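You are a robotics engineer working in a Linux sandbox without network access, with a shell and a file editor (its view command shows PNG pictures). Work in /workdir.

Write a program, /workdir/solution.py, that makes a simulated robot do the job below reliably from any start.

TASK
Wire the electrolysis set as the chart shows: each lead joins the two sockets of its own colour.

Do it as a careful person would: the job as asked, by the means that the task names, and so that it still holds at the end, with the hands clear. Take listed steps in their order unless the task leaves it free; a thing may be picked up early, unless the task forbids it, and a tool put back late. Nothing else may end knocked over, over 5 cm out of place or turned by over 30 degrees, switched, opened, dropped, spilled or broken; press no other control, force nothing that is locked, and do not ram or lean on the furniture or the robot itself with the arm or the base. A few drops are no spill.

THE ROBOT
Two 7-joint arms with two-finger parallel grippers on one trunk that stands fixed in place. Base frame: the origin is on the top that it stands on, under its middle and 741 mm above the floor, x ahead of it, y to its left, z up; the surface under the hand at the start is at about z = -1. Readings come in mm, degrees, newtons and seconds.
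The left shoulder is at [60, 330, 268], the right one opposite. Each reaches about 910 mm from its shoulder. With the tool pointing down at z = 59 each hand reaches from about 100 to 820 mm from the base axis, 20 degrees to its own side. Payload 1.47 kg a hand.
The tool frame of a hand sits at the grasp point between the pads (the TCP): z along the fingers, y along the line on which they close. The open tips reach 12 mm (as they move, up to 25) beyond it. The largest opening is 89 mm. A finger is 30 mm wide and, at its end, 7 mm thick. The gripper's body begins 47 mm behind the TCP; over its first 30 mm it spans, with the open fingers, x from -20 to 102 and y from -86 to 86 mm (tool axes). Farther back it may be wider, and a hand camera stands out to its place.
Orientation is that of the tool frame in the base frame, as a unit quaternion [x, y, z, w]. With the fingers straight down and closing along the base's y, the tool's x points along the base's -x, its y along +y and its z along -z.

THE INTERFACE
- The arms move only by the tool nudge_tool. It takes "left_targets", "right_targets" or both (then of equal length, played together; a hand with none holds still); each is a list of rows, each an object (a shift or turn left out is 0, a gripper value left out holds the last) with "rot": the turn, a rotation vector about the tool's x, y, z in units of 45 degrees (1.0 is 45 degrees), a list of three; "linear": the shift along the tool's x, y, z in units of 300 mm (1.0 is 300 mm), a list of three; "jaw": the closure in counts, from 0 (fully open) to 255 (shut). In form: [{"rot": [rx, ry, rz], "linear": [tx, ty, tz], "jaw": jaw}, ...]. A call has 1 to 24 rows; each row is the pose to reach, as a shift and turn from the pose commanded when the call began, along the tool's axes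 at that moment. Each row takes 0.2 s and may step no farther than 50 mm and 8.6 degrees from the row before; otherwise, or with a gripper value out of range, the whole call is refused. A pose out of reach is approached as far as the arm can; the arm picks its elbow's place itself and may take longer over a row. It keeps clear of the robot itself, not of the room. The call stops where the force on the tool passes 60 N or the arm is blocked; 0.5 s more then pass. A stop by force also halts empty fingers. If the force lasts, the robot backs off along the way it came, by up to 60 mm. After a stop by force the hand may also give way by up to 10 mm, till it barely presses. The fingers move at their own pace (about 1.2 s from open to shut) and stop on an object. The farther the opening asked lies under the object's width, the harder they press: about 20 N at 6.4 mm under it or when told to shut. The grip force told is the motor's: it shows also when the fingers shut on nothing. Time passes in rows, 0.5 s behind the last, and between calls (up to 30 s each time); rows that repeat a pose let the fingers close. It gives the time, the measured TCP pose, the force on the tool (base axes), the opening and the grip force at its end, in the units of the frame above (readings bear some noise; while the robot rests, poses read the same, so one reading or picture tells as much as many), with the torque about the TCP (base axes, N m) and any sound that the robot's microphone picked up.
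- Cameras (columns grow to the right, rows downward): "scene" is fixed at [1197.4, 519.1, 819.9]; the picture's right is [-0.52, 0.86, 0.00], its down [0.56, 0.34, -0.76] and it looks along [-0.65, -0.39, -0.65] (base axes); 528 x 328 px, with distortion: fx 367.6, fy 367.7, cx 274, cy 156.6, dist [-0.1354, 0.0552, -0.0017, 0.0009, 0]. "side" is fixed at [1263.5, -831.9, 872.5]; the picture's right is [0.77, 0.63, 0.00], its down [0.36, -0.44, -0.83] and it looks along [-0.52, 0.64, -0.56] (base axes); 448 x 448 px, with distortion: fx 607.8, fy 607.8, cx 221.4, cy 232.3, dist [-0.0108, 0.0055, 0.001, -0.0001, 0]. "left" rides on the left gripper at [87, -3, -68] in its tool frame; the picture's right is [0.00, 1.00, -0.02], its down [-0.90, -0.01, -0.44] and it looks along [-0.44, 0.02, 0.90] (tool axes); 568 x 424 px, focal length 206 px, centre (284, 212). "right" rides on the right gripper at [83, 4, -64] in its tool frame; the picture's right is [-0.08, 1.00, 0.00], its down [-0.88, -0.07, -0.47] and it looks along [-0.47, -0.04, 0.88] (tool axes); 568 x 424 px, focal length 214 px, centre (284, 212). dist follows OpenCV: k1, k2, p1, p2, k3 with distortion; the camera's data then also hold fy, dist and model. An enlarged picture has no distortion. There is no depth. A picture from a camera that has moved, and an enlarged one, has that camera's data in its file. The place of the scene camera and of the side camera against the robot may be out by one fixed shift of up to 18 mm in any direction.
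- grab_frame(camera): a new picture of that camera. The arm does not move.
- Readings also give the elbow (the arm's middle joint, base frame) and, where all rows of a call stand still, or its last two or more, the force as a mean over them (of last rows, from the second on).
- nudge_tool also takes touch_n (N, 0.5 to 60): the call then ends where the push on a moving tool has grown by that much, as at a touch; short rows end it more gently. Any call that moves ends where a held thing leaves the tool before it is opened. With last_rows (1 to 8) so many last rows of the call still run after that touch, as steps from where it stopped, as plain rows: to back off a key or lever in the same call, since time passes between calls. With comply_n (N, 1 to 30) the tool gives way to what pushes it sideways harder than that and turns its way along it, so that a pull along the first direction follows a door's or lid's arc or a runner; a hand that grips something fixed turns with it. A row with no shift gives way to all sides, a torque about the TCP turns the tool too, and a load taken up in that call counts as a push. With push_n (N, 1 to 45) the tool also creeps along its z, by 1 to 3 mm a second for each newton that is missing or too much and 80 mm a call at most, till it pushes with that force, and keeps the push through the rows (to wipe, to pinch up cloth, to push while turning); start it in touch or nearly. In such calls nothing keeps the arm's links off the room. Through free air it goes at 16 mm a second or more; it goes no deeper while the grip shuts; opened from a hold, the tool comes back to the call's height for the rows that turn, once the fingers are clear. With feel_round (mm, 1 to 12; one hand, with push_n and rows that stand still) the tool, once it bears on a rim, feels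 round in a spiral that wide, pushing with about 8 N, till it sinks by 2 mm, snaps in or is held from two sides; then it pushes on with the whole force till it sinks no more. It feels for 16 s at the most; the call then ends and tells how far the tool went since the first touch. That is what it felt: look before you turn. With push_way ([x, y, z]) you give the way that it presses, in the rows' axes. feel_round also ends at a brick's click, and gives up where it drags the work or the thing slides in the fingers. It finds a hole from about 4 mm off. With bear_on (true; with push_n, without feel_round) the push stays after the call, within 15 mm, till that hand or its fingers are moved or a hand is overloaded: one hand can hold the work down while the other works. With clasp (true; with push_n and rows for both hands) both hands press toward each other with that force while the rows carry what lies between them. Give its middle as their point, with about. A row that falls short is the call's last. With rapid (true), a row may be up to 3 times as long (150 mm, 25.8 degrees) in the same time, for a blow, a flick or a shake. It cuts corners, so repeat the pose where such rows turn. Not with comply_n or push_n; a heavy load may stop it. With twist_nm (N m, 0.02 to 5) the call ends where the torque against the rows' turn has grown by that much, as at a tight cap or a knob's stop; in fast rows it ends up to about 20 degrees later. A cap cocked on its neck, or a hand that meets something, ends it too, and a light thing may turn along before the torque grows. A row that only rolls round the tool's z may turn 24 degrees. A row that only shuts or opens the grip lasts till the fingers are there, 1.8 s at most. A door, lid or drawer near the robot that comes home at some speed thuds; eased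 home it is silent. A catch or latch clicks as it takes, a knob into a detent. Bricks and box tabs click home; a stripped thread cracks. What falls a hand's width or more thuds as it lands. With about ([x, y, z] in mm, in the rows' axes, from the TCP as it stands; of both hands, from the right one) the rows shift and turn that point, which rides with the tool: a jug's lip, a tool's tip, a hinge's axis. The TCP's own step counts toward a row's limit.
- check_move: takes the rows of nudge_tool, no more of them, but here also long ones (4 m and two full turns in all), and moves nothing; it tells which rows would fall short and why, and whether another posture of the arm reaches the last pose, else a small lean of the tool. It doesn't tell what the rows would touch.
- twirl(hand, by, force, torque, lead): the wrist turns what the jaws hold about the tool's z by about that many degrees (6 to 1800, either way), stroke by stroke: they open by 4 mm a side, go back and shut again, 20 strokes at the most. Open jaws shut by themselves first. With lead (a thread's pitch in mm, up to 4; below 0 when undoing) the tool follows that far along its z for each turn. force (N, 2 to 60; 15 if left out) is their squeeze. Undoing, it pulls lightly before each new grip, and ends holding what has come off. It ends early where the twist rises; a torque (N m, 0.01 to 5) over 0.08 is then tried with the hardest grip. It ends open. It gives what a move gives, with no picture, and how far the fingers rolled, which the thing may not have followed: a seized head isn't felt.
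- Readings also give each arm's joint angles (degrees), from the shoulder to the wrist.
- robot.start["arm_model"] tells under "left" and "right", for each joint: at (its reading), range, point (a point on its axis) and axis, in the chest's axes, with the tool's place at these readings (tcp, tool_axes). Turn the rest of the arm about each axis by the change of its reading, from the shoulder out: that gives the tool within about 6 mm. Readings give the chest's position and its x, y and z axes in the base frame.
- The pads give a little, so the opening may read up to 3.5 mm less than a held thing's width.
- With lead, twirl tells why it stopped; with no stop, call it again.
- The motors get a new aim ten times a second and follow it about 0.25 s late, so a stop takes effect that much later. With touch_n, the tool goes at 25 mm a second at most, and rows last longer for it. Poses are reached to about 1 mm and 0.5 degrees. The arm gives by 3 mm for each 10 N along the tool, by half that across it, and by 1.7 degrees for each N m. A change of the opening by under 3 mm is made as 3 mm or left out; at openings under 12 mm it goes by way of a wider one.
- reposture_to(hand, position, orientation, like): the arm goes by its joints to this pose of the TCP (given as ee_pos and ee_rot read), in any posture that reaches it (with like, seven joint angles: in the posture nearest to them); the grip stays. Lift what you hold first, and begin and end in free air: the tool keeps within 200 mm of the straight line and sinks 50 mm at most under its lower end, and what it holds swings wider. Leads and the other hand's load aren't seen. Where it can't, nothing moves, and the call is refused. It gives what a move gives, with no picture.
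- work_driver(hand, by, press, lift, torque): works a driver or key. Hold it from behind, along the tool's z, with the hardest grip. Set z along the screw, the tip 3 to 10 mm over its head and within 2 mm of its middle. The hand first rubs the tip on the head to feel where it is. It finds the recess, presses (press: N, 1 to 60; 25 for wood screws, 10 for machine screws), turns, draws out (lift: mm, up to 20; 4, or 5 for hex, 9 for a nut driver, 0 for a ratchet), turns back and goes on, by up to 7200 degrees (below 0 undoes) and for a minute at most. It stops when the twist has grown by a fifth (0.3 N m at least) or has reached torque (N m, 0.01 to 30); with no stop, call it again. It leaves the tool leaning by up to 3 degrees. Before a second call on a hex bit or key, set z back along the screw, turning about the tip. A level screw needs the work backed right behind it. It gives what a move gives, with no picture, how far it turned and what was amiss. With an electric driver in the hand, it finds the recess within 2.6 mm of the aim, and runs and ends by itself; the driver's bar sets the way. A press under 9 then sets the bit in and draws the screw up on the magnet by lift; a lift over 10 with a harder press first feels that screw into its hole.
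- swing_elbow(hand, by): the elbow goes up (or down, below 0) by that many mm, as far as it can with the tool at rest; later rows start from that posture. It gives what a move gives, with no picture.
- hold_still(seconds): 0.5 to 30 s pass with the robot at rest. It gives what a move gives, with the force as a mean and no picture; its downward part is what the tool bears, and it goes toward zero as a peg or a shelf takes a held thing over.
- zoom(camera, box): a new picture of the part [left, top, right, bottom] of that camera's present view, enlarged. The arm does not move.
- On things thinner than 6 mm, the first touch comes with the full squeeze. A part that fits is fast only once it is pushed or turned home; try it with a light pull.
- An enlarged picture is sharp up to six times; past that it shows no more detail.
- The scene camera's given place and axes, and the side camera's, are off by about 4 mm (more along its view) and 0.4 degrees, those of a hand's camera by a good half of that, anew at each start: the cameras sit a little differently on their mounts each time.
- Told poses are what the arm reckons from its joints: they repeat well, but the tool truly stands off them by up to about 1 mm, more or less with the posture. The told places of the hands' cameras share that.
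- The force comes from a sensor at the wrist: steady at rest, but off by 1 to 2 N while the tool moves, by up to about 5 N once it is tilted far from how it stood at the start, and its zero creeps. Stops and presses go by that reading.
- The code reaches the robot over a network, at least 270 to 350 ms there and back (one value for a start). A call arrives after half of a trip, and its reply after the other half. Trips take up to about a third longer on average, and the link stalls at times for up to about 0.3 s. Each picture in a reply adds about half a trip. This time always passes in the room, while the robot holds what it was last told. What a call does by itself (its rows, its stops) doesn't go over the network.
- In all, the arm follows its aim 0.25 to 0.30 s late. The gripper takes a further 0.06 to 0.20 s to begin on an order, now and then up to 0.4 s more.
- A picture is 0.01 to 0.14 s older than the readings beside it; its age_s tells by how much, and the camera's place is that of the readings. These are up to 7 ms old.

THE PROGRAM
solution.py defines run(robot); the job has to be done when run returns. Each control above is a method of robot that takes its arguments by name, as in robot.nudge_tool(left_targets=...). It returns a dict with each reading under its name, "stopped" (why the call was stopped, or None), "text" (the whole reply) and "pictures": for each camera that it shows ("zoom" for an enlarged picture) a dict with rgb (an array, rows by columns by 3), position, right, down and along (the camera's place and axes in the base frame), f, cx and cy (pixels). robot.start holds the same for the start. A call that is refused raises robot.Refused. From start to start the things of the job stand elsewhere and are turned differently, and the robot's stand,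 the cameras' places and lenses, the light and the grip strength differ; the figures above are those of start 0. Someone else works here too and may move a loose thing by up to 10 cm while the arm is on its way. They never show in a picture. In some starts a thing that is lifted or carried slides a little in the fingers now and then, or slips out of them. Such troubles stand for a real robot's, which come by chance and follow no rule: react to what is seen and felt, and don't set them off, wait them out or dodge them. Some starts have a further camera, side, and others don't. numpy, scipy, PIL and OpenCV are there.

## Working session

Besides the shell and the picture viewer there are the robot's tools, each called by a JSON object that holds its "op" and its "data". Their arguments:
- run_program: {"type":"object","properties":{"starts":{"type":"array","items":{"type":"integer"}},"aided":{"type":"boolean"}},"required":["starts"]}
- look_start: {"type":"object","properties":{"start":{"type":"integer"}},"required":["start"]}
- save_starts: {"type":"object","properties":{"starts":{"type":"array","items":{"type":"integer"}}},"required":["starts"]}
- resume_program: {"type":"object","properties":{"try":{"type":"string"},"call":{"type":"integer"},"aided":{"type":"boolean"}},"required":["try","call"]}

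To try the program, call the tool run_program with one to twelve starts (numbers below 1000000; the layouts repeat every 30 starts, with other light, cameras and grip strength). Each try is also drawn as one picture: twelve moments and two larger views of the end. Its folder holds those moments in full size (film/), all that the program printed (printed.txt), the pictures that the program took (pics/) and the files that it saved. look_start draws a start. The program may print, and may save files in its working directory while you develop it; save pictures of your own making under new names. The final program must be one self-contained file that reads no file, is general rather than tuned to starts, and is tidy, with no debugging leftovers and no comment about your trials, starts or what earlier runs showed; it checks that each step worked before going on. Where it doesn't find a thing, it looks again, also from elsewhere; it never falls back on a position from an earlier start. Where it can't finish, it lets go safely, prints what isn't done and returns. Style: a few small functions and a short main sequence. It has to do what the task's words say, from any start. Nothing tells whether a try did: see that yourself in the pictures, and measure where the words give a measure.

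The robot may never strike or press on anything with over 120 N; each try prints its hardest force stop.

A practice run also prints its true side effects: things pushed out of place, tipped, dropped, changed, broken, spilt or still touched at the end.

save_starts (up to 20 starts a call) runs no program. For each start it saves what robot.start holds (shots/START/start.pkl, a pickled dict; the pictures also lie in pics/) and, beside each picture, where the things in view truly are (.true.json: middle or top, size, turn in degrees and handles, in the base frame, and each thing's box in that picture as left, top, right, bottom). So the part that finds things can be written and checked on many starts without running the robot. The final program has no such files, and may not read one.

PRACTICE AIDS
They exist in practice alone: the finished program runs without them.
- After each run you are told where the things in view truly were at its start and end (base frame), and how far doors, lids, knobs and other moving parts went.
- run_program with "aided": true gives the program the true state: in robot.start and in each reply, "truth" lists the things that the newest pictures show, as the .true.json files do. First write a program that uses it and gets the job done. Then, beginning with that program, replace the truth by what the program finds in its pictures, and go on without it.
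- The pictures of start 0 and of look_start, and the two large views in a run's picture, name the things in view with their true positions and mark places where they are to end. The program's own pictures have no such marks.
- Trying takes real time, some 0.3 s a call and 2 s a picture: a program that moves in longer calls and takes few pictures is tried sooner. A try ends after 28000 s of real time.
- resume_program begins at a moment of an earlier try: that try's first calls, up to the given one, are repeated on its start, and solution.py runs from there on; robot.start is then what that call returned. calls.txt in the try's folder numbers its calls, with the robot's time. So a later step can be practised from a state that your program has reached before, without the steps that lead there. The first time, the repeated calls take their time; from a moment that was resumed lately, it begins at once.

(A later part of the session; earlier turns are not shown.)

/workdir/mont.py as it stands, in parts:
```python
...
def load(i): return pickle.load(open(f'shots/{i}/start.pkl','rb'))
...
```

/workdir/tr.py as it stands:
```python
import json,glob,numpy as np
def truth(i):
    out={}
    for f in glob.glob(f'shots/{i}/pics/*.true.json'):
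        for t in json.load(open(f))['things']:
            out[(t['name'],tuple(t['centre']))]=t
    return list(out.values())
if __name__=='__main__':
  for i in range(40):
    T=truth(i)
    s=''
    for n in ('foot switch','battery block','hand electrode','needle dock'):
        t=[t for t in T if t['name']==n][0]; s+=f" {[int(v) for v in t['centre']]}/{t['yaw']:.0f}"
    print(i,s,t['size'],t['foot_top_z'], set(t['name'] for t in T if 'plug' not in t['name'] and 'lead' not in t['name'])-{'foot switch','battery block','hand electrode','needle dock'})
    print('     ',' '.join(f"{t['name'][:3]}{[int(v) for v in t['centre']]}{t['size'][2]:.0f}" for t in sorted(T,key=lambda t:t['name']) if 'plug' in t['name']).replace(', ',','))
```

```bash
cd /workdir; sed -i "s/t=\[t for t in T if t\['name'\]==n\]\[0\]; s+=/t=([t for t in T if t['name']==n]+[dict(centre=[0],yaw=0,size=0,foot_top_z=0)])[0]; s+=/" tr.py; python3 tr.py; cat shots/1/pics/000_side.true.json
```

```text
0  [380, -194, 40]/84 [390, -88, 40]/84 [423, 239, 46]/84 [434, 346, 68]/84 [72.0, 94.0, 123.0] [7.0, 130.0] set()
      bla[594,258,6]46 bla[554,260,6]46 blu[536,-317,6]50 blu[444,-362,6]50 red[682,286,6]50 red[645,269,6]50 yel[657,-344,6]66 yel[571,-344,6]66
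1  [0]/0 [441, -156, 40]/90 [441, 177, 45]/90 [442, 286, 68]/90 [73.0, 95.0, 124.0] [6.0, 130.0] {'wiring chart'}
      bla[610,241,5]46 bla[571,246,5]46 blu[610,-382,5]50 blu[560,-391,5]50 red[698,193,5]50 red[605,177,5]50 yel[673,-366,5]66 yel[654,-342,5]66
2  [473, -166, 37]/97 [460, -61, 36]/97 [418, 265, 42]/97 [0]/0 0 0 {'electrolysis unit'}
      bla[610,322,2]47 bla[518,299,2]47 blu[647,-237,1]51 blu[563,-260,2]51 red[653,218,2]51 red[628,252,2]51 yel[717,-205,2]67 yel[692,-251,2]67
3  [419, -234, 36]/92 [416, -129, 35]/92 [407, 195, 41]/92 [0]/0 0 0 {'wiring chart'}
      bla[624,136,2]45 bla[553,125,2]45 blu[526,-354,2]49 blu[490,-335,2]49 red[662,192,2]49 red[688,205,2]49 yel[694,-398,2]65 yel[638,-359,2]65
4  [0]/0 [441, -185, 33]/92 [433, 139, 38]/92 [430, 244, 61]/92 [70.0, 92.0, 120.0] [1.0, 121.0] {'wiring chart'}
      bla[666,86,0]44 bla[626,94,0]44 blu[633,-427,0]49 blu[593,-430,0]49 red[668,180,0]49 red[572,177,0]49 yel[738,-420,0]64 yel[680,-402,-1]64
5  [0]/0 [415, -241, 35]/90 [418, 76, 41]/90 [419, 180, 63]/90 [70.0, 91.0, 119.0] [3.0, 122.0] {'wiring chart'}
      bla[539,72,3]44 bla[551,84,2]44 blu[571,-508,2]48 blu[488,-477,2]48 red[692,108,2]48 red[635,101,2]48 yel[689,-493,2]63 yel[631,-512,2]63
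6  [365, -383, 39]/82 [380, -276, 38]/82 [428, 55, 44]/82 [444, 162, 67]/82 [73.0, 96.0, 125.0] [4.0, 130.0] set()
      bla[627,120,3]47 bla[565,116,3]47 blu[529,-462,3]51 blu[507,-452,3]51 red[657,44,3]51 red[618,32,3]51 yel[630,-475,3]67 yel[608,-517,3]67
7  [384, -279, 36]/89 [385, -173, 36]/89 [388, 154, 41]/89 [0]/0 0 0 {'electrolysis unit'}
      bla[580,131,1]47 bla[555,101,1]47 blu[532,-432,1]51 blu[469,-411,1]51 red[611,145,1]51 red[601,176,1]51 yel[677,-452,1]67 yel[607,-460,1]67
8  [405, -269, 35]/83 [419, -167, 34]/82 [0]/0 [0]/0 0 0 {'electrolysis board', 'electrolysis unit'}
      bla[624,167,-2]45 bla[596,176,-2]45 blu[549,-420,-2]49 blu[512,-438,-2]49 red[673,83,-2]49 red[640,106,-2]49 yel[673,-433,-2]64 yel[595,-397,-2]64
9  [378, -272, 34]/85 [388, -164, 33]/85 [417, 170, 39]/85 [427, 279, 62]/85 [73.0, 95.0, 125.0] [0.0, 124.0] set()
      bla[576,221,-1]46 bla[542,223,-1]46 blu[522,-404,-1]51 blu[481,-410,-1]51 red[637,120,-1]51 red[585,101,-1]51 yel[612,-417,-1]66 yel[550,-413,-1]66
10  [0]/0 [400, -196, 39]/90 [397, 131, 45]/90 [396, 237, 68]/90 [74.0, 96.0, 126.0] [5.0, 131.0] {'electrolysis unit'}
      bla[676,46,5]47 bla[617,85,5]47 blu[567,-394,5]51 blu[508,-377,5]51 red[639,153,5]51 red[605,133,5]51 yel[679,-454,5]67 yel[626,-443,5]67
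11  [466, -210, 32]/93 [461, -107, 31]/93 [0]/0 [0]/0 0 0 {'wiring chart', 'electrolysis unit'}
      bla[600,245,-3]46 bla[542,253,-3]46 blu[584,-300,-3]51 blu[649,-356,-3]51 red[669,230,-3]51 red[616,184,-3]51 yel[723,-360,-3]66 yel[673,-328,-3]66
12  [382, -286, 34]/88 [386, -185, 34]/88 [0]/0 [0]/0 0 0 {'electrolysis board', 'electrolysis unit'}
      bla[552,138,-1]46 bla[543,164,-1]46 blu[499,-394,-1]50 blu[458,-395,-1]50 red[668,-5,-1]50 red[645,106,-1]50 yel[581,-471,-1]66 yel[578,-438,-1]66
13  [389, -348, 31]/88 [393, -246, 30]/88 [406, 68, 36]/88 [0]/0 0 0 {'electrolysis unit'}
      bla[655,93,-3]44 bla[608,76,-3]44 blu[500,-534,-3]48 blu[527,-523,-3]48 red[573,32,-2]48 red[586,2,-3]48 yel[676,-546,-3]63 yel[622,-527,-3]63
14  [0]/0 [403, -126, 31]/92 [391, 204, 36]/92 [0]/0 0 0 {'wiring chart', 'electrolysis unit'}
      bla[594,207,-2]44 bla[539,255,-2]44 blu[478,-374,-2]48 blu[496,-350,-2]48 red[639,120,-3]48 red[590,154,-3]48 yel[633,-411,-2]63 yel[620,-383,-2]63
15  [410, -309, 35]/94 [403, -204, 34]/94 [0]/0 [0]/0 0 0 {'wiring chart', 'electrolysis unit'}
      bla[535,144,0]46 bla[520,178,0]46 blu[576,-416,-1]51 blu[505,-418,0]51 red[637,137,-1]51 red[562,143,0]51 yel[662,-439,0]66 yel[618,-398,-1]66
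16  [0]/0 [0]/0 [427, 155, 39]/86 [434, 257, 62]/86 [72.0, 94.0, 123.0] [0.0, 123.0] {'wiring chart', 'electrolysis unit'}
      bla[594,241,-1]46 bla[513,251,-1]46 blu[562,-434,-1]50 blu[526,-397,-1]50 red[602,154,-1]50 red[562,153,-1]50 yel[653,-412,-1]65 yel[613,-394,-1]65
17  [0]/0 [0]/0 [440, 154, 38]/99 [422, 261, 60]/99 [70.0, 92.0, 120.0] [-1.0, 120.0] {'wiring chart', 'electrolysis unit'}
      bla[666,255,-2]45 bla[531,239,-2]45 blu[624,-381,-2]49 blu[587,-397,-2]49 red[687,147,-2]49 red[608,111,-2]49 yel[754,-353,0]64 yel[710,-347,-2]64
18  [445, -294, 37]/99 [428, -190, 37]/99 [375, 130, 43]/99 [0]/0 0 0 {'electrolysis unit'}
      bla[608,166,2]47 bla[579,141,2]47 blu[605,-460,2]52 blu[519,-390,2]52 red[580,73,2]52 red[539,66,2]52 yel[704,-442,3]68 yel[678,-422,2]68
19  [395, -293, 32]/92 [0]/0 [377, 136, 37]/92 [372, 241, 60]/92 [72.0, 94.0, 122.0] [-2.0, 121.0] {'electrolysis unit'}
      bla[544,148,-2]45 bla[553,194,-2]45 blu[537,-439,-2]50 blu[500,-423,-2]50 red[622,67,-2]50 red[558,107,-2]50 yel[656,-435,-2]65 yel[598,-415,-2]65
20  [448, -351, 32]/93 [442, -248, 31]/93 [424, 70, 37]/93 [419, 174, 59]/93 [72.0, 94.0, 123.0] [-2.0, 121.0] set()
      bla[540,86,-3]46 bla[555,25,-3]46 blu[621,-474,-3]50 blu[558,-431,-3]50 red[672,64,-3]50 red[636,46,-3]50 yel[540,-514,-3]65 yel[488,-505,-3]65
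21  [0]/0 [0]/0 [452, 98, 46]/84 [463, 202, 69]/84 [74.0, 97.0, 127.0] [6.0, 133.0] {'wiring chart', 'electrolysis unit'}
      bla[594,128,5]47 bla[570,146,5]47 blu[591,-498,5]52 blu[569,-482,5]52 red[709,55,5]52 red[671,12,5]52 yel[693,-453,5]68 yel[644,-462,5]68
22  [417, -251, 34]/93 [412, -142, 34]/93 [0]/0 [0]/0 0 0 {'wiring chart', 'electrolysis unit'}
      bla[643,134,-1]47 bla[548,185,-1]47 blu[557,-311,-1]52 blu[539,-308,-1]52 red[657,282,-1]52 red[551,261,-1]52 yel[680,-353,-1]67 yel[630,-310,-1]67
23  [358, -195, 39]/87 [0]/0 [378, 226, 44]/87 [383, 330, 68]/87 [75.0, 98.0, 128.0] [4.0, 132.0] {'electrolysis unit'}
      bla[625,186,3]47 bla[593,227,3]47 blu[538,-312,3]52 blu[504,-314,3]52 red[537,160,3]52 red[502,180,3]52 yel[643,-339,3]68 yel[583,-336,3]68
24  [0]/0 [0]/0 [396, 174, 44]/92 [393, 277, 67]/92 [72.0, 95.0, 124.0] [5.0, 128.0] {'wiring chart', 'electrolysis unit'}
      bla[565,210,4]46 bla[526,218,4]46 blu[570,-377,4]50 blu[518,-405,4]50 red[575,115,4]50 red[559,133,4]50 yel[720,-351,4]66 yel[673,-373,4]66
25  [392, -200, 34]/95 [382, -94, 33]/95 [351, 234, 39]/95 [0]/0 0 0 {'wiring chart'}
      bla[513,237,-1]46 bla[473,233,3]46 blu[583,-314,-1]50 blu[543,-350,-1]50 red[561,193,-1]50 red[530,167,-1]50 yel[669,-357,-1]66 yel[665,-306,-1]66
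26  [416, -257, 40]/95 [405, -149, 39]/95 [381, 185, 43]/95 [372, 293, 65]/95 [72.0, 94.0, 123.0] [3.0, 127.0] set()
      bla[606,216,2]46 bla[502,192,2]46 blu[530,-355,2]50 blu[489,-371,2]50 red[602,167,2]50 red[566,147,2]50 yel[676,-345,2]65 yel[581,-340,2]65
27  [387, -206, 39]/83 [400, -101, 39]/83 [441, 224, 44]/83 [454, 329, 66]/83 [70.0, 92.0, 120.0] [7.0, 126.0] set()
      bla[645,204,8]44 bla[612,217,5]44 blu[561,-293,5]49 blu[525,-312,5]49 red[690,278,5]49 red[650,263,5]49 yel[660,-362,5]64 yel[602,-349,5]64
28  [424, -219, 37]/91 [422, -111, 36]/91 [418, 223, 42]/91 [0]/0 0 0 {'electrolysis unit'}
      bla[663,202,2]46 bla[569,287,2]46 blu[567,-359,2]50 blu[582,-323,4]50 red[609,155,2]50 red[572,169,2]50 yel[683,-248,2]66 yel[625,-348,2]66
29  [371, -155, 36]/86 [0]/0 [402, 255, 41]/86 [409, 355, 64]/86 [73.0, 96.0, 125.0] [2.0, 127.0] {'electrolysis unit'}
      bla[585,288,1]46 bla[545,288,1]46 blu[561,-275,1]51 blu[520,-300,1]51 red[685,187,3]51 red[672,243,2]51 yel[640,-349,1]66 yel[566,-336,1]66
30  [380, -194, 40]/84 [390, -88, 40]/84 [423, 239, 46]/84 [0]/0 0 0 {'electrolysis unit'}
      bla[594,258,6]46 bla[554,260,6]46 blu[536,-318,6]50 blu[445,-360,6]50 red[682,286,6]50 red[645,269,6]50 yel[657,-344,6]66 yel[571,-344,6]66
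31  [0]/0 [441, -156, 40]/90 [442, 177, 45]/90 [442, 286, 68]/90 [73.0, 95.0, 124.0] [6.0, 130.0] {'wiring chart'}
      bla[610,241,5]46 bla[571,246,5]46 blu[610,-382,5]50 blu[561,-391,5]50 red[698,193,5]50 red[605,176,5]50 yel[673,-366,5]66 yel[655,-342,5]66
32  [473, -166, 37]/97 [460, -61, 36]/97 [418, 265, 42]/97 [405, 370, 65]/97 [73.0, 96.0, 125.0] [3.0, 128.0] set()
      bla[610,322,2]47 bla[518,299,2]47 blu[647,-237,1]51 blu[576,-252,2]51 red[654,217,2]51 red[628,251,2]51 yel[729,-232,2]67 yel[693,-249,2]67
33  [0]/0 [0]/0 [407, 195, 41]/92 [404, 300, 63]/92 [71.0, 93.0, 122.0] [3.0, 124.0] {'wiring chart', 'electrolysis unit'}
      bla[617,164,2]45 bla[578,160,2]45 blu[526,-354,2]49 blu[490,-335,2]49 red[662,192,2]49 red[688,205,2]49 yel[683,-379,2]65 yel[639,-357,2]65
34  [444, -290, 33]/92 [441, -185, 33]/92 [433, 139, 38]/92 [0]/0 0 0 {'wiring chart'}
      bla[666,86,0]44 bla[626,94,0]44 blu[633,-427,0]49 blu[593,-430,0]49 red[668,180,0]49 red[572,178,0]49 yel[739,-420,0]64 yel[681,-402,-1]64
35  [0]/0 [415, -241, 35]/90 [418, 76, 41]/90 [419, 180, 63]/90 [70.0, 91.0, 119.0] [3.0, 122.0] {'wiring chart'}
      bla[539,72,3]44 bla[550,84,2]44 blu[576,-519,2]48 blu[488,-477,2]48 red[692,109,2]48 red[635,101,2]48 yel[688,-489,2]63 yel[629,-514,2]63
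36  [365, -383, 39]/82 [380, -276, 38]/82 [428, 55, 44]/82 [0]/0 0 0 {'electrolysis unit'}
      bla[627,120,3]47 bla[563,117,3]47 blu[529,-462,3]51 blu[507,-452,3]51 red[657,44,3]51 red[618,32,3]51 yel[630,-476,3]67 yel[608,-510,3]67
37  [384, -279, 36]/89 [0]/0 [388, 154, 41]/89 [0]/0 0 0 {'wiring chart', 'electrolysis unit'}
      bla[570,145,1]47 bla[556,99,1]47 blu[532,-432,1]51 blu[469,-410,1]51 red[611,144,1]51 red[601,176,1]51 yel[679,-449,1]67 yel[606,-458,1]67
38  [405, -269, 35]/83 [419, -167, 34]/82 [0]/0 [0]/0 0 0 {'wiring chart', 'electrolysis unit'}
      bla[624,168,-2]45 bla[596,176,-2]45 blu[549,-420,-2]49 blu[512,-438,-2]49 red[673,83,-2]49 red[640,106,-2]49 yel[674,-437,-2]64 yel[596,-396,-2]64
39  [378, -272, 34]/85 [388, -164, 33]/85 [417, 170, 39]/85 [427, 279, 62]/85 [73.0, 95.0, 125.0] [0.0, 124.0] set()
      bla[577,222,-1]46 bla[542,223,-1]46 blu[522,-404,-1]51 blu[481,-410,-1]51 red[638,122,-1]51 red[585,100,-1]51 yel[612,-417,-1]66 yel[550,-413,-1]66
{"time_s": 0.0, "things": [{"name": "red lead", "centre": [627.0, 286.0, 4.0], "corners": [[639.0, 346.0, 4.0], [592.0, 335.0, 1.0], [602.0, 200.0, 5.0], [688.0, 214.0, 5.0]], "top_z": 6.0, "box": [271, 312, 332, 353]}, {"name": "red plug", "centre": [698.0, 193.0, 5.0], "size": [14.0, 14.0, 50.0], "yaw": 24.0, "tilt": 90, "foot_top_z": [-3.0, 13.0], "box": [253, 325, 272, 333]}, {"name": "red plug", "centre": [605.0, 177.0, 5.0], "size": [14.0, 14.0, 50.0], "yaw": 6.0, "tilt": 90, "foot_top_z": [-3.0, 13.0], "box": [276, 304, 291, 314]}, {"name": "yellow lead", "centre": [711.0, -253.0, 0.0], "corners": [[726.0, -188.0, 0.0], [663.0, -312.0, 5.0], [688.0, -339.0, 5.0], [758.0, -211.0, -6.0]], "top_z": 5.0, "box": [146, 230, 171, 265]}, {"name": "yellow plug", "centre": [673.0, -366.0, 5.0], "size":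 [14.0, 14.0, 66.0], "yaw": -29.0, "tilt": 90, "foot_top_z": [-2.0, 13.0], "box": [143, 217, 148, 231]}, {"name": "yellow plug", "centre": [654.0, -342.0, 5.0], "size": [14.0, 14.0, 66.0], "yaw": -17.0, "tilt": 90, "foot_top_z": [-3.0, 13.0], "box": [151, 219, 159, 232]}, {"name": "blue lead", "centre": [564.0, -286.0, 2.0], "corners": [[573.0, -224.0, 1.0], [529.0, -232.0, 1.0], [562.0, -368.0, 5.0], [604.0, -359.0, 5.0]], "top_z": 6.0, "box": [165, 209, 209, 235]}, {"name": "blue plug", "centre": [610.0, -382.0, 5.0], "size": [14.0, 14.0, 50.0], "yaw": -162.0, "tilt": 90, "foot_top_z": [-2.0, 12.0], "box": [153, 210, 165, 217]}, {"name": "blue plug", "centre": [560.0, -391.0, 5.0], "size": [14.0, 14.0, 50.0], "yaw": -11.0, "tilt": 90, "foot_top_z": [-2.0, 12.0], "box": [166, 202, 174, 211]}, {"name": "black lead", "centre": [603.0, 345.0, 1.0], "corners": [[592.0, 411.0, 0.0], [573.0, 267.0, 5.0], [613.0, 262.0, 5.0], [630.0, 404.0, 0.0]], "top_z": 5.0, "box": [304, 321, 354, 366]}, {"name": "black plug", "centre": [610.0, 241.0, 5.0], "size": [14.0, 14.0, 46.0], "yaw": -21.0, "tilt": 90, "foot_top_z": [-2.0, 12.0], "box": [293, 317, 305, 329]}, {"name": "black plug", "centre": [571.0, 246.0, 5.0], "size": [14.0, 14.0, 46.0], "yaw": -51.0, "tilt": 90, "foot_top_z": [-2.0, 12.0], "box": [305, 311, 317, 323]}, {"name": "hand electrode", "centre": [441.0, 177.0, 45.0], "size": [73.0, 95.0, 78.0], "yaw": 90.0, "tilt": 0, "foot_top_z": [6.0, 84.0], "box": [304, 253, 347, 294]}, {"name": "needle dock", "centre": [442.0, 286.0, 68.0], "size": [73.0, 95.0, 124.0], "yaw": 90.0, "tilt": 0, "foot_top_z": [6.0, 130.0], "box": [333, 265, 378, 315]}, {"name": "wiring chart", "centre": [222.0, 148.0, 124.0], "size": [397.0, 182.0, 251.0], "yaw": 83.0, "tilt": 0, "foot_top_z": [-2.0,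 249.0], "box": [302, 157, 449, 295]}, {"name": "battery block", "centre": [441.0, -156.0, 40.0], "size": [73.0, 95.0, 67.0], "yaw": 90.0, "tilt": 0, "foot_top_z": [6.0, 73.0], "box": [226, 198, 265, 235]}]}
```

View /workdir/runs/003_start7/pics/000_scene.png

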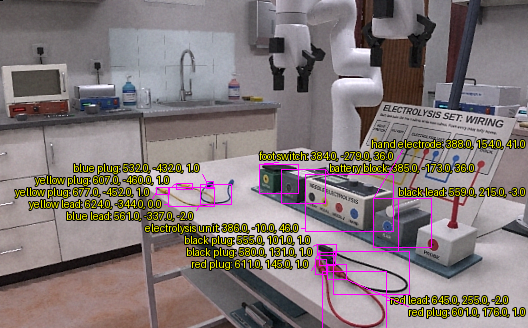

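```bash
cd /workdir; python3 - <<'E'
from tr import truth
for i in (8,12,7,11,16):
    for t in truth(i):
        if t['name'] in ('electrolysis board','electrolysis unit','wiring chart'): print(i,t)
for i in range(40):
    for t in truth(i):
        if t['name'] in ('wiring chart',): print(i,t['centre'],t['yaw'],t['foot_top_z'],end='; ')
E
cat > base.py <<'E'
import numpy as np, cv2, pickle
from scipy.spatial.transform import Rotation as Rot

def down(yaw, pitch=0.0):
    """Tool axes: fingers down, tool x toward yaw; pitch leans the fingers toward -x of tool."""
    return Rot.from_euler('z', yaw, degrees=True) * Rot.from_euler('x', 180, degrees=True) * Rot.from_euler('y', -pitch, degrees=True)

class Arm:
    def __init__(s, robot, side):
        s.robot, s.side = robot, side
        s.take(robot.start)
    def take(s, r):
        s.r = r
        s.pos = np.array(r[s.side + '_ee_pos'], float)
        s.rot = Rot.from_quat(r[s.side + '_ee_rot'])
        s.force = np.array(r[s.side + '_force'], float)
        s.torque = np.array(r[s.side + '_torque'], float)
        s.width = r[s.side + '_grip_width']
        s.joints = r[s.side + '_joint angles']
        return r
    def yaw(s):
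        x = s.rot.as_matrix()[:, 0]
        return np.degrees(np.arctan2(x[1], x[0]))
    def send(s, poses, jaw=None, **kw):
        rows = []
        for p, R in poses:
            row = dict(linear=(s.rot.inv().apply(p - s.pos) / 300).tolist(), rot=(np.degrees((s.rot.inv() * R).as_rotvec()) / 45).tolist())
            if jaw is not None: row['jaw'] = int(jaw)
            rows.append(row)
        return s.take(s.robot.nudge_tool(**{s.side + '_targets': rows}, **kw))
    def go(s, p, R=None, jaw=None, step=40, hold=0, **kw):
        p = np.array(p, float); R = s.rot if R is None else R
        while True:
            rv = (s.rot.inv() * R).as_rotvec()
            n = int(max(1, np.ceil(np.linalg.norm(p - s.pos) / step), np.ceil(np.degrees(np.linalg.norm(rv)) / 8)))
            m = min(n, 20)
            poses = [(s.pos + (p - s.pos) * k / n, s.rot * Rot.from_rotvec(rv * k / n)) for k in range(1, m + 1)]
            if m == n: poses += [poses[-1]] * hold
            r = s.send(poses, jaw, **kw)
            if m == n or r['stopped']: return r
    def show(s, tag=''):
        print(tag, s.side, 't', s.r['time_s'], s.pos, 'yaw %.1f' % s.yaw(), 'F', s.force, 'T', s.torque, 'w', s.width, s.r[s.side+'_grasp_force'], s.joints, s.r['stopped'], list(s.r['pictures']))
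E
cat base.py > solution.py; cat >> solution.py <<'E'
def run(robot):
    L, R = Arm(robot, 'left'), Arm(robot, 'right')
    print(robot.start.get('truth'))
    r = robot.zoom(camera='scene', box=[360, 90, 528, 220]); print(r['text']); print({k:(v if k!='rgb' else v.shape) for k,v in r['pictures']['zoom'].items()})
    robot.zoom(camera='scene', box=[255, 150, 385, 240])
    R.go([580, -380, 200], down(90)); R.show(); print(R.r['text'])
    r = robot.grab_frame(camera='right'); print(r['text']); print(r.get('truth'))
    R.go([600, -440, 90], down(90)); R.show()
    robot.grab_frame(camera='right')
    r=robot.zoom(camera='right', box=[184, 112, 384, 312]);print({k:(v if k!='rgb' else v.shape) for k,v in r['pictures']['zoom'].items()})
    R.go([560, -220, 150], down(0)); R.show()
    robot.grab_frame(camera='right')
    R.go([500, -220, 60], down(0)); R.show()
    robot.grab_frame(camera='right')
    robot.zoom(camera='right', box=[134, 50, 434, 274])
    R.go([500, -30, 60], down(0)); R.show()
    robot.grab_frame(camera='right')
    robot.zoom(camera='right', box=[134, 50, 434, 274])
    R.go([500, -30, 50], down(0, 30)); R.show()
    robot.grab_frame(camera='right')
    robot.zoom(camera='right', box=[184, 130, 384, 280])
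E
```

```text
8 {'name': 'electrolysis unit', 'centre': [440.0, -11.0, 44.0], 'size': [189.0, 92.0, 86.0], 'yaw': 83.0, 'tilt': 1, 'foot_top_z': [0.0, 88.0], 'box': [170, 179, 266, 232]}
8 {'name': 'electrolysis board', 'centre': [446.0, -12.0, -3.0], 'size': [619.0, 122.0, 7.0], 'yaw': 83.0, 'tilt': 1, 'foot_top_z': [-8.0, 3.0], 'box': [94, 168, 357, 227]}
12 {'name': 'electrolysis unit', 'centre': [391.0, -28.0, 44.0], 'size': [194.0, 95.0, 88.0], 'yaw': 88.0, 'tilt': 0, 'foot_top_z': [0.0, 88.0]}
12 {'name': 'electrolysis board', 'centre': [396.0, -28.0, -4.0], 'size': [615.0, 124.0, 8.0], 'yaw': 88.0, 'tilt': 0, 'foot_top_z': [-8.0, 0.0], 'box': [0, 107, 125, 190]}
7 {'name': 'electrolysis unit', 'centre': [386.0, -10.0, 46.0], 'size': [196.0, 96.0, 89.0], 'yaw': 89.0, 'tilt': 0, 'foot_top_z': [2.0, 91.0], 'box': [188, 101, 303, 167]}
11 {'name': 'wiring chart', 'centre': [242.0, 48.0, 116.0], 'size': [396.0, 182.0, 251.0], 'yaw': 88.0, 'tilt': 0, 'foot_top_z': [-10.0, 241.0], 'box': [10, 0, 412, 112]}
11 {'name': 'electrolysis unit', 'centre': [453.0, 51.0, 42.0], 'size': [195.0, 95.0, 89.0], 'yaw': 93.0, 'tilt': 0, 'foot_top_z': [-2.0, 86.0], 'box': [188, 140, 289, 195]}
16 {'name': 'electrolysis unit', 'centre': [416.0, -1.0, 44.0], 'size': [192.0, 94.0, 87.0], 'yaw': 86.0, 'tilt': 0, 'foot_top_z': [0.0, 88.0], 'box': [118, 162, 248, 222]}
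16 {'name': 'wiring chart', 'centre': [209.0, -11.0, 120.0], 'size': [403.0, 185.0, 255.0], 'yaw': 95.0, 'tilt': 0, 'foot_top_z': [-8.0, 247.0], 'box': [0, 0, 307, 140]}
1 [222.0, 148.0, 124.0] 83.0 [-2.0, 249.0]; 3 [219.0, -91.0, 121.0] 85.0 [-5.0, 247.0]; 4 [220.0, 48.0, 119.0] 94.0 [-7.0, 245.0]; 5 [218.0, -52.0, 124.0] 89.0 [-4.0, 253.0]; 11 [242.0, 48.0, 116.0] 88.0 [-10.0, 241.0]; 14 [204.0, 44.0, 121.0] 86.0 [-9.0, 251.0]; 15 [198.0, -46.0, 125.0] 89.0 [-7.0, 257.0]; 16 [209.0, -11.0, 120.0] 95.0 [-8.0, 247.0]; 17 [232.0, 1.0, 123.0] 84.0 [-8.0, 255.0]; 21 [231.0, -41.0, 126.0] 84.0 [-2.0, 255.0]; 22 [227.0, 63.0, 119.0] 93.0 [-8.0, 245.0]; 24 [218.0, -2.0, 124.0] 90.0 [-3.0, 251.0]; 25 [183.0, 9.0, 122.0] 92.0 [-8.0, 252.0]; 31 [222.0, 148.0, 124.0] 83.0 [-2.0, 249.0]; 33 [219.0, -91.0, 121.0] 85.0 [-5.0, 247.0]; 34 [220.0, 48.0, 119.0] 94.0 [-7.0, 245.0]; 35 [218.0, -52.0, 124.0] 89.0 [-4.0, 253.0]; 37 [177.0, 52.0, 123.0] 85.0 [-6.0, 253.0]; 38 [218.0, 29.0, 116.0] 78.0 [-8.0, 240.0]; 
```

{"op": "run_program", "data": {"starts": [7], "aided": true}}

```text
start 7: the program ran to its end; ended at 20 s after 18 calls; force stops 0; side effects: none; picture: runs/004_start7/film.png
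truly, at the start (base frame, mm): red lead middle [645.0, 255.0, -2.0]; red plug middle [611.0, 145.0, 1.0], turned 155.0 degrees; red plug middle [601.0, 176.0, 1.0], turned -10.0 degrees; yellow lead middle [624.0, -344.0, 0.0]; yellow plug middle [677.0, -452.0, 1.0], turned -168.0 degrees; yellow plug middle [607.0, -460.0, 1.0], turned -165.0 degrees; blue lead middle [561.0, -337.0, -2.0]; blue plug middle [532.0, -432.0, 1.0], turned 133.0 degrees; blue plug middle [469.0, -411.0, 1.0], turned -44.0 degrees; black lead middle [559.0, 215.0, -3.0]; black plug middle [580.0, 131.0, 1.0], turned -16.0 degrees; black plug middle [555.0, 101.0, 1.0], turned -55.0 degrees; battery block middle [385.0, -173.0, 36.0], turned 89.0 degrees; foot switch middle [384.0, -279.0, 36.0], turned 89.0 degrees; electrolysis unit middle [386.0, -10.0, 46.0], turned 89.0 degrees; hand electrode middle [388.0, 154.0, 41.0], turned 89.0 degrees
truly, at the end (base frame, mm): red lead middle [645.0, 255.0, -2.0]; red plug middle [611.0, 145.0, 1.0], turned 155.0 degrees; red plug middle [601.0, 176.0, 1.0], turned -10.0 degrees; yellow lead middle [624.0, -344.0, 0.0]; yellow plug middle [677.0, -452.0, 1.0], turned -168.0 degrees; yellow plug middle [607.0, -460.0, 1.0], turned -165.0 degrees; blue lead middle [561.0, -337.0, -2.0]; blue plug middle [532.0, -432.0, 1.0], turned 133.0 degrees; blue plug middle [469.0, -411.0, 1.0], turned -44.0 degrees; black lead middle [559.0, 215.0, -3.0]; black plug middle [580.0, 131.0, 1.0], turned -16.0 degrees; black plug middle [555.0, 101.0, 1.0], turned -55.0 degrees; electrolysis unit middle [386.0, -10.0, 46.0], turned 89.0 degrees; electrolysis board middle [392.0, -10.0, -2.0], turned 89.0 degrees; battery block middle [385.0, -173.0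, 36.0], turned 89.0 degrees; hand electrode middle [388.0, 154.0, 41.0], turned 89.0 degrees
0], 'yaw': -165.0, 'tilt': 90, 'foot_top_z': [-6.0, 8.0]}, {'name': 'blue lead', 'centre': [561.0, -337.0, -2.0], 'corners': [[567.0, -274.0, -3.0], [485.0, -393.0, 1.0], [550.0, -417.0, 1.0], [609.0, -298.0, -4.0]], 'top_z': 2.0}, {'name': 'blue plug', 'centre': [532.0, -432.0, 1.0], 'size': [14.0, 14.0, 51.0], 'yaw': 133.0, 'tilt': 90, 'foot_top_z': [-7.0, 9.0]}, {'name': 'blue plug', 'centre': [469.0, -411.0, 1.0], 'size': [14.0, 14.0, 51.0], 'yaw': -44.0, 'tilt': 90, 'foot_top_z': [-6.0, 8.0]}, {'name': 'black lead', 'centre': [559.0, 215.0, -3.0], 'corners': [[564.0, 279.0, -4.0], [523.0, 266.0, -4.0], [553.0, 122.0, 1.0], [583.0, 152.0, 1.0]], 'top_z': 1.0}, {'name': 'black plug', 'centre': [580.0, 131.0, 1.0], 'size': [14.0, 14.0, 47.0], 'yaw': -16.0, 'tilt': 90, 'foot_top_z': [-6.0, 8.0]}, {'name': 'black plug', 'centre': [555.0, 101.0, 1.0], 'size': [14.0, 14.0, 47.0], 'yaw': -55.0, 'tilt': 90, 'foot_top_z': [-6.0, 8.0]}, {'name': 'foot switch', 'centre': [384.0, -279.0, 36.0], 'size': [74.0, 96.0, 69.0], 'yaw': 89.0, 'tilt': 0, 'foot_top_z': [2.0, 70.0]}, {'name': 'battery block', 'centre': [385.0, -173.0, 36.0], 'size': [74.0, 96.0, 68.0], 'yaw': 89.0, 'tilt': 0, 'foot_top_z': [2.0, 69.0]}, {'name': 'hand electrode', 'centre': [388.0, 154.0, 41.0], 'size': [74.0, 96.0, 79.0], 'yaw': 89.0, 'tilt': 0, 'foot_top_z': [2.0, 81.0]}, {'name': 'electrolysis unit', 'centre': [386.0, -10.0, 46.0], 'size': [196.0, 96.0, 89.0], 'yaw': 89.0, 'tilt': 0, 'foot_top_z': [2.0, 91.0]}]
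 right t 6.3 [ 600.8 -440.8   90.5] yaw 90.1 F [-0.1 -0.1 -0.2] T [ 0.   -0.03  0.01] w 88.8 0.1 [28.7, 34.1, -46.2, 106.1, 30.4, 53.1, -121.6] None []
{'position': array([ 595.9, -347.8,  153.8]), 'right': array([ 0.9983, -0.0018,  0.0574]), 'down': array([-0.0325, -0.8429,  0.5372]), 'along': array([ 0.0475, -0.5382, -0.8415]), 'f': 392.1, 'cx': 284.0, 'cy': 212.0, 'age_s': 0.018, 'rgb': (424, 568, 3)}
 right t 10.4 [ 558.5 -219.1  149.5] yaw 0.1 F [ 0.   0.  -0.4] T [-0.01  0.    0.01] w 88.8 0.0 [75.5, 32.1, -71.5, 113.1, 35.0, 60.4, -11.9] None []
 right t 13.1 [ 501.  -219.    60.7] yaw -0.1 F [ 0.1 -0.1 -0.3] T [0.02 0.02 0.  ] w 88.8 0.0 [79.5, 32.1, -66.7, 128.9, 43.0, 46.0, -16.3] None []
 right t 16.6 [499.4 -31.5  60.6] yaw -0.1 F [-0.1  0.1 -0.2] T [-0.02 -0.02 -0.01] w 88.8 0.0 [85.6, 42.0, -58.2, 110.9, 45.2, 53.5, 4.7] None []
 right t 19.1 [499.4 -29.5  49.3] yaw 0.5 F [ 0.1 -0.2 -0.4] T [0.08 0.04 0.  ] w 88.8 0.0 [56.6, 55.6, -43.8, 76.9, 43.3, 93.1, 6.3] None []
```

```bash
cd /workdir; ls runs/004_start7 runs/004_start7/pics; cut -c1-400 runs/004_start7/printed.txt | head -80; cat runs/004_start7/calls.txt | cut -c1-200
cat > grid.py <<'E'
import sys,cv2,numpy as np,os
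def grid(files,out,cols=3,size=(568,424)):
    ims=[]
    for f in files:
        im=cv2.imread(f) if isinstance(f,str) else f
        im=cv2.resize(im,size,interpolation=cv2.INTER_AREA)
        if isinstance(f,str): cv2.putText(im,os.path.basename(f),(5,18),0,0.55,(0,255,255),2)
        ims.append(im)
    while len(ims)%cols: ims.append(np.zeros_like(ims[0]))
    cv2.imwrite(out,np.vstack([np.hstack(ims[k:k+cols]) for k in range(0,len(ims),cols)]))
if __name__=='__main__':
    cols=int(sys.argv[1]); w=min(568,1704//cols)
    grid(sys.argv[2:],'v/g.jpg',cols,(w,w*424//568))
E
python3 grid.py 3 $(ls runs/004_start7/pics/*.png | grep -v 000_)
```

```text
runs/004_start7:
calls.txt
film
film.png
pics
printed.txt
solution.py

runs/004_start7/pics:
000_left.json
000_left.png
000_right.json
000_right.png
000_scene.json
000_scene.png
000_side.json
000_side.png
001_zoom.json
001_zoom.png
002_zoom.json
002_zoom.png
004_right.json
004_right.png
007_right.json
007_right.png
008_zoom.json
008_zoom.png
010_right.json
010_right.png
013_right.json
013_right.png
014_zoom.json
014_zoom.png
016_right.json
016_right.png
017_zoom.json
017_zoom.png
020_right.json
020_right.png
021_zoom.json
021_zoom.png
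[{'name': 'red lead', 'centre': [645.0, 255.0, -2.0], 'corners': [[651.0, 318.0, -3.0], [604.0, 199.0, 1.0], [622.0, 166.0, 1.0], [690.0, 294.0, -3.0]], 'top_z': 2.0}, {'name': 'red plug', 'centre': [611.0, 145.0, 1.0], 'size': [14.0, 14.0, 51.0], 'yaw': 155.0, 'tilt': 90, 'foot_top_z': [-7.0, 9.0]}, {'name': 'red plug', 'centre': [601.0, 176.0, 1.0], 'size': [14.0, 14.0, 51.0], 'yaw': -10.0, 'til
2.35 times; it has an f, cx and cy of its own
{'position': array([1061.4,  630.4,  351.5]), 'right': array([-0.8159,  0.5782,  0.    ]), 'down': array([ 0.1511,  0.2132, -0.9653]), 'along': array([-0.5582, -0.7875, -0.2613]), 'f': 941.1, 'cx': -174.8, 'cy': 212.4, 'age_s': 0.031, 'rgb': (328, 528, 3)}
 right t 4.1 [ 580.6 -379.6  199.8] yaw 89.8 F [-0.3  0.2 -0.1] T [-0.02 -0.02 -0.01] w 88.8 0.1 [43.6, 19.0, -54.8, 106.7, 17.2, 63.4, -107.5] None []
time_s: 4.1
left_ee_pos: [379.0, 96.8, 363.0]
left_ee_rot: [0.001, 1.0, 0.0, 0.0]
left_force: [0.1, -0.2, -0.1]
left_torque: [0.03, 0.01, 0.0]
left_grip_width: 88.8
left_grasp_force: 0.1
left_joint angles: [49.0, -16.1, -10.7, 111.0, -3.0, 84.7, -141.1]
left_elbow: [47.1, 360.0, 564.0]
right_ee_pos: [580.6, -379.6, 199.8]
right_ee_rot: [0.708, 0.706, -0.001, -0.001]
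right_force: [-0.3, 0.2, -0.1]
right_torque: [-0.02, -0.02, -0.01]
right_grip_width: 88.8
right_grasp_force: 0.1
right_joint angles: [43.6, 19.0, -54.8, 106.7, 17.2, 63.4, -107.5]
right_elbow: [179.1, -276.1, 534.9]
right joints allow a turn about the tool's z of: [310.0, -70.0]
chest position: [-0.3, -0.0, 268.1]
chest axes: [[1.0, 0.0, 0.0], [0.0, 1.0, 0.0], [0.0, 0.0, 1.0]]
taken
[{'name': 'red lead', 'centre': [645.0, 255.0, -2.0], 'corners': [[651.0, 318.0, -3.0], [604.0, 199.0, 1.0], [622.0, 166.0, 1.0], [690.0, 294.0, -3.0]], 'top_z': 2.0}, {'name': 'red plug', 'centre': [611.0, 145.0, 1.0], 'size': [14.0, 14.0, 51.0], 'yaw': 155.0, 'tilt': 90, 'foot_top_z': [-7.0, 9.0]}, {'name': 'red plug', 'centre': [601.0, 176.0, 1.0], 'size': [14.0, 14.0, 51.0], 'yaw': -10.0, 'til
 right t 6.3 [ 600.8 -440.8   90.5] yaw 90.1 F [-0.1 -0.1 -0.2] T [ 0.   -0.03  0.01] w 88.8 0.1 [28.7, 34.1, -46.2, 106.1, 30.4, 53.1, -121.6] None []
{'position': array([ 595.9, -347.8,  153.8]), 'right': array([ 0.9983, -0.0018,  0.0574]), 'down': array([-0.0325, -0.8429,  0.5372]), 'along': array([ 0.0475, -0.5382, -0.8415]), 'f': 392.1, 'cx': 284.0, 'cy': 212.0, 'age_s': 0.018, 'rgb': (424, 568, 3)}
 right t 10.4 [ 558.5 -219.1  149.5] yaw 0.1 F [ 0.   0.  -0.4] T [-0.01  0.    0.01] w 88.8 0.0 [75.5, 32.1, -71.5, 113.1, 35.0, 60.4, -11.9] None []
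 right t 13.1 [ 501.  -219.    60.7] yaw -0.1 F [ 0.1 -0.1 -0.3] T [0.02 0.02 0.  ] w 88.8 0.0 [79.5, 32.1, -66.7, 128.9, 43.0, 46.0, -16.3] None []
 right t 16.6 [499.4 -31.5  60.6] yaw -0.1 F [-0.1  0.1 -0.2] T [-0.02 -0.02 -0.01] w 88.8 0.0 [85.6, 42.0, -58.2, 110.9, 45.2, 53.5, 4.7] None []
 right t 19.1 [499.4 -29.5  49.3] yaw 0.5 F [ 0.1 -0.2 -0.4] T [0.08 0.04 0.  ] w 88.8 0.0 [56.6, 55.6, -43.8, 76.9, 43.3, 93.1, 6.3] None []
1 0.2 s zoom
2 0.6 s zoom
3 4.1 s nudge_tool
4 4.5 s grab_frame
5 6.3 s nudge_tool
6 6.6 s grab_frame
7 7.0 s zoom
8 10.4 s nudge_tool
9 10.7 s grab_frame
10 13.1 s nudge_tool
11 13.3 s grab_frame
12 13.8 s zoom
13 16.6 s nudge_tool
14 16.8 s grab_frame
15 17.3 s zoom
16 19.1 s nudge_tool
17 19.4 s grab_frame
18 19.8 s zoom
```

View /workdir/v/g.jpg

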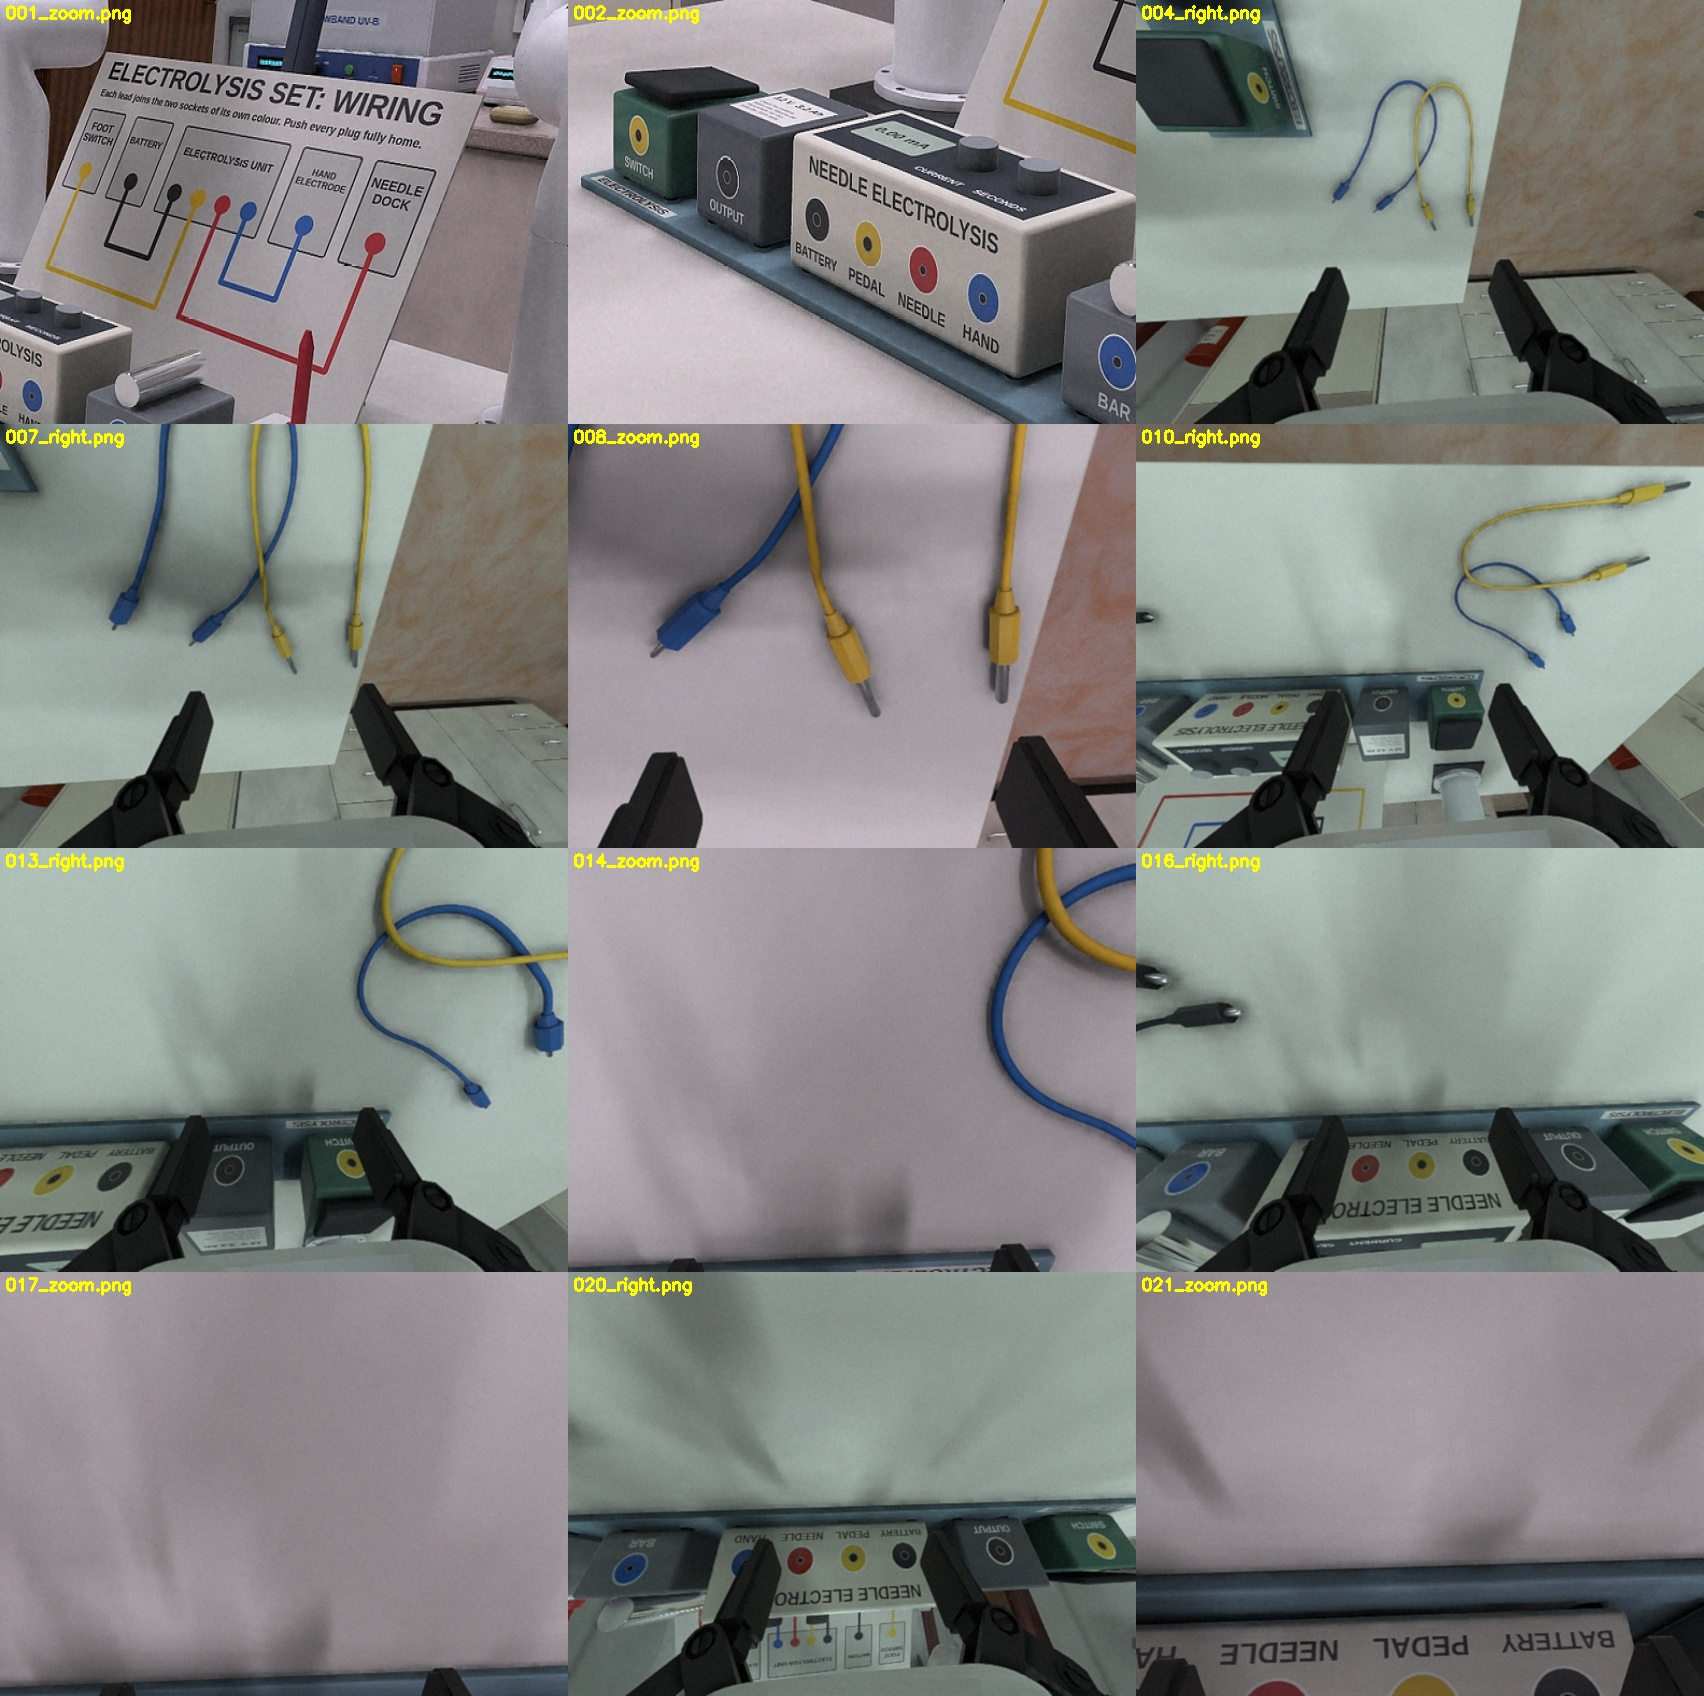

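```bash
cd /workdir; cat > util.py <<'E'
import json,cv2,numpy as np
def pic(path):
    d=json.load(open(path.replace('.png','.json')))
    d={k:(np.array(v) if isinstance(v,list) else v) for k,v in d.items()}
    d['rgb']=cv2.imread(path)[...,::-1].copy(); return d
def ray(c,u,v):
    d=c['along']+c['right']*(u-c['cx'])/c['f']+c['down']*(v-c['cy'])/c['f']; return d/np.linalg.norm(d)
def tri(obs):
    A=np.zeros((3,3));b=np.zeros(3)
    for c,u,v in obs:
        d=ray(c,u,v);M=np.eye(3)-np.outer(d,d);A+=M;b+=M@c['position']
    return np.linalg.solve(A,b)
def onplane(c,u,v,p,n):
    d=ray(c,u,v);n=np.array(n,float); return c['position']+d*((np.array(p)-c['position'])@n)/(d@n)
E
python3 - <<'E'
from util import *
c=pic('runs/004_start7/pics/020_right.png')
for n,u,v in (('blue2',630-568,1568-1272),('red',800-568,1560-1272),('yel',853-568,1558-1272),('blk',904-568,1555-1272),('blk2',1000-568,1550-1272),('yel2',1102-568,1546-1272)):
    print(n,onplane(c,u,v,[434,-10,0],[1,-0.01,0]).round(1))
c=pic('runs/004_start7/pics/008_zoom.png')
im=cv2.resize(c['rgb'][140:310,70:470,::-1],None,fx=4,fy=4,interpolation=cv2.INTER_CUBIC);cv2.imwrite('v/a.png',im)
for u,v in ((434,278),(435,238),(436,188),(437,165),(85,232),(99,218),(143,176),(157,163)):
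    print(onplane(c,u,v,[0,0,1],[0,0,1]).round(1))
E
```

```text
blue2 [435.6 154.4  39.7]
red [434.2  14.5  40.3]
yel [433.8 -32.4  40.9]
blk [433.3 -79.1  40.6]
blk2 [ 432.4 -171.8   40.6]
yel2 [ 431.3 -276.8   41.7]
[ 684.7 -490.5    1. ]
[ 679.7 -463.8    1. ]
[ 674.2 -435.2    1. ]
[ 672.2 -423.5    1. ]
[ 512.4 -453.     1. ]
[ 520.6 -445.5    1. ]
[ 544.2 -424.9    1. ]
[ 551.1 -419.     1. ]
```

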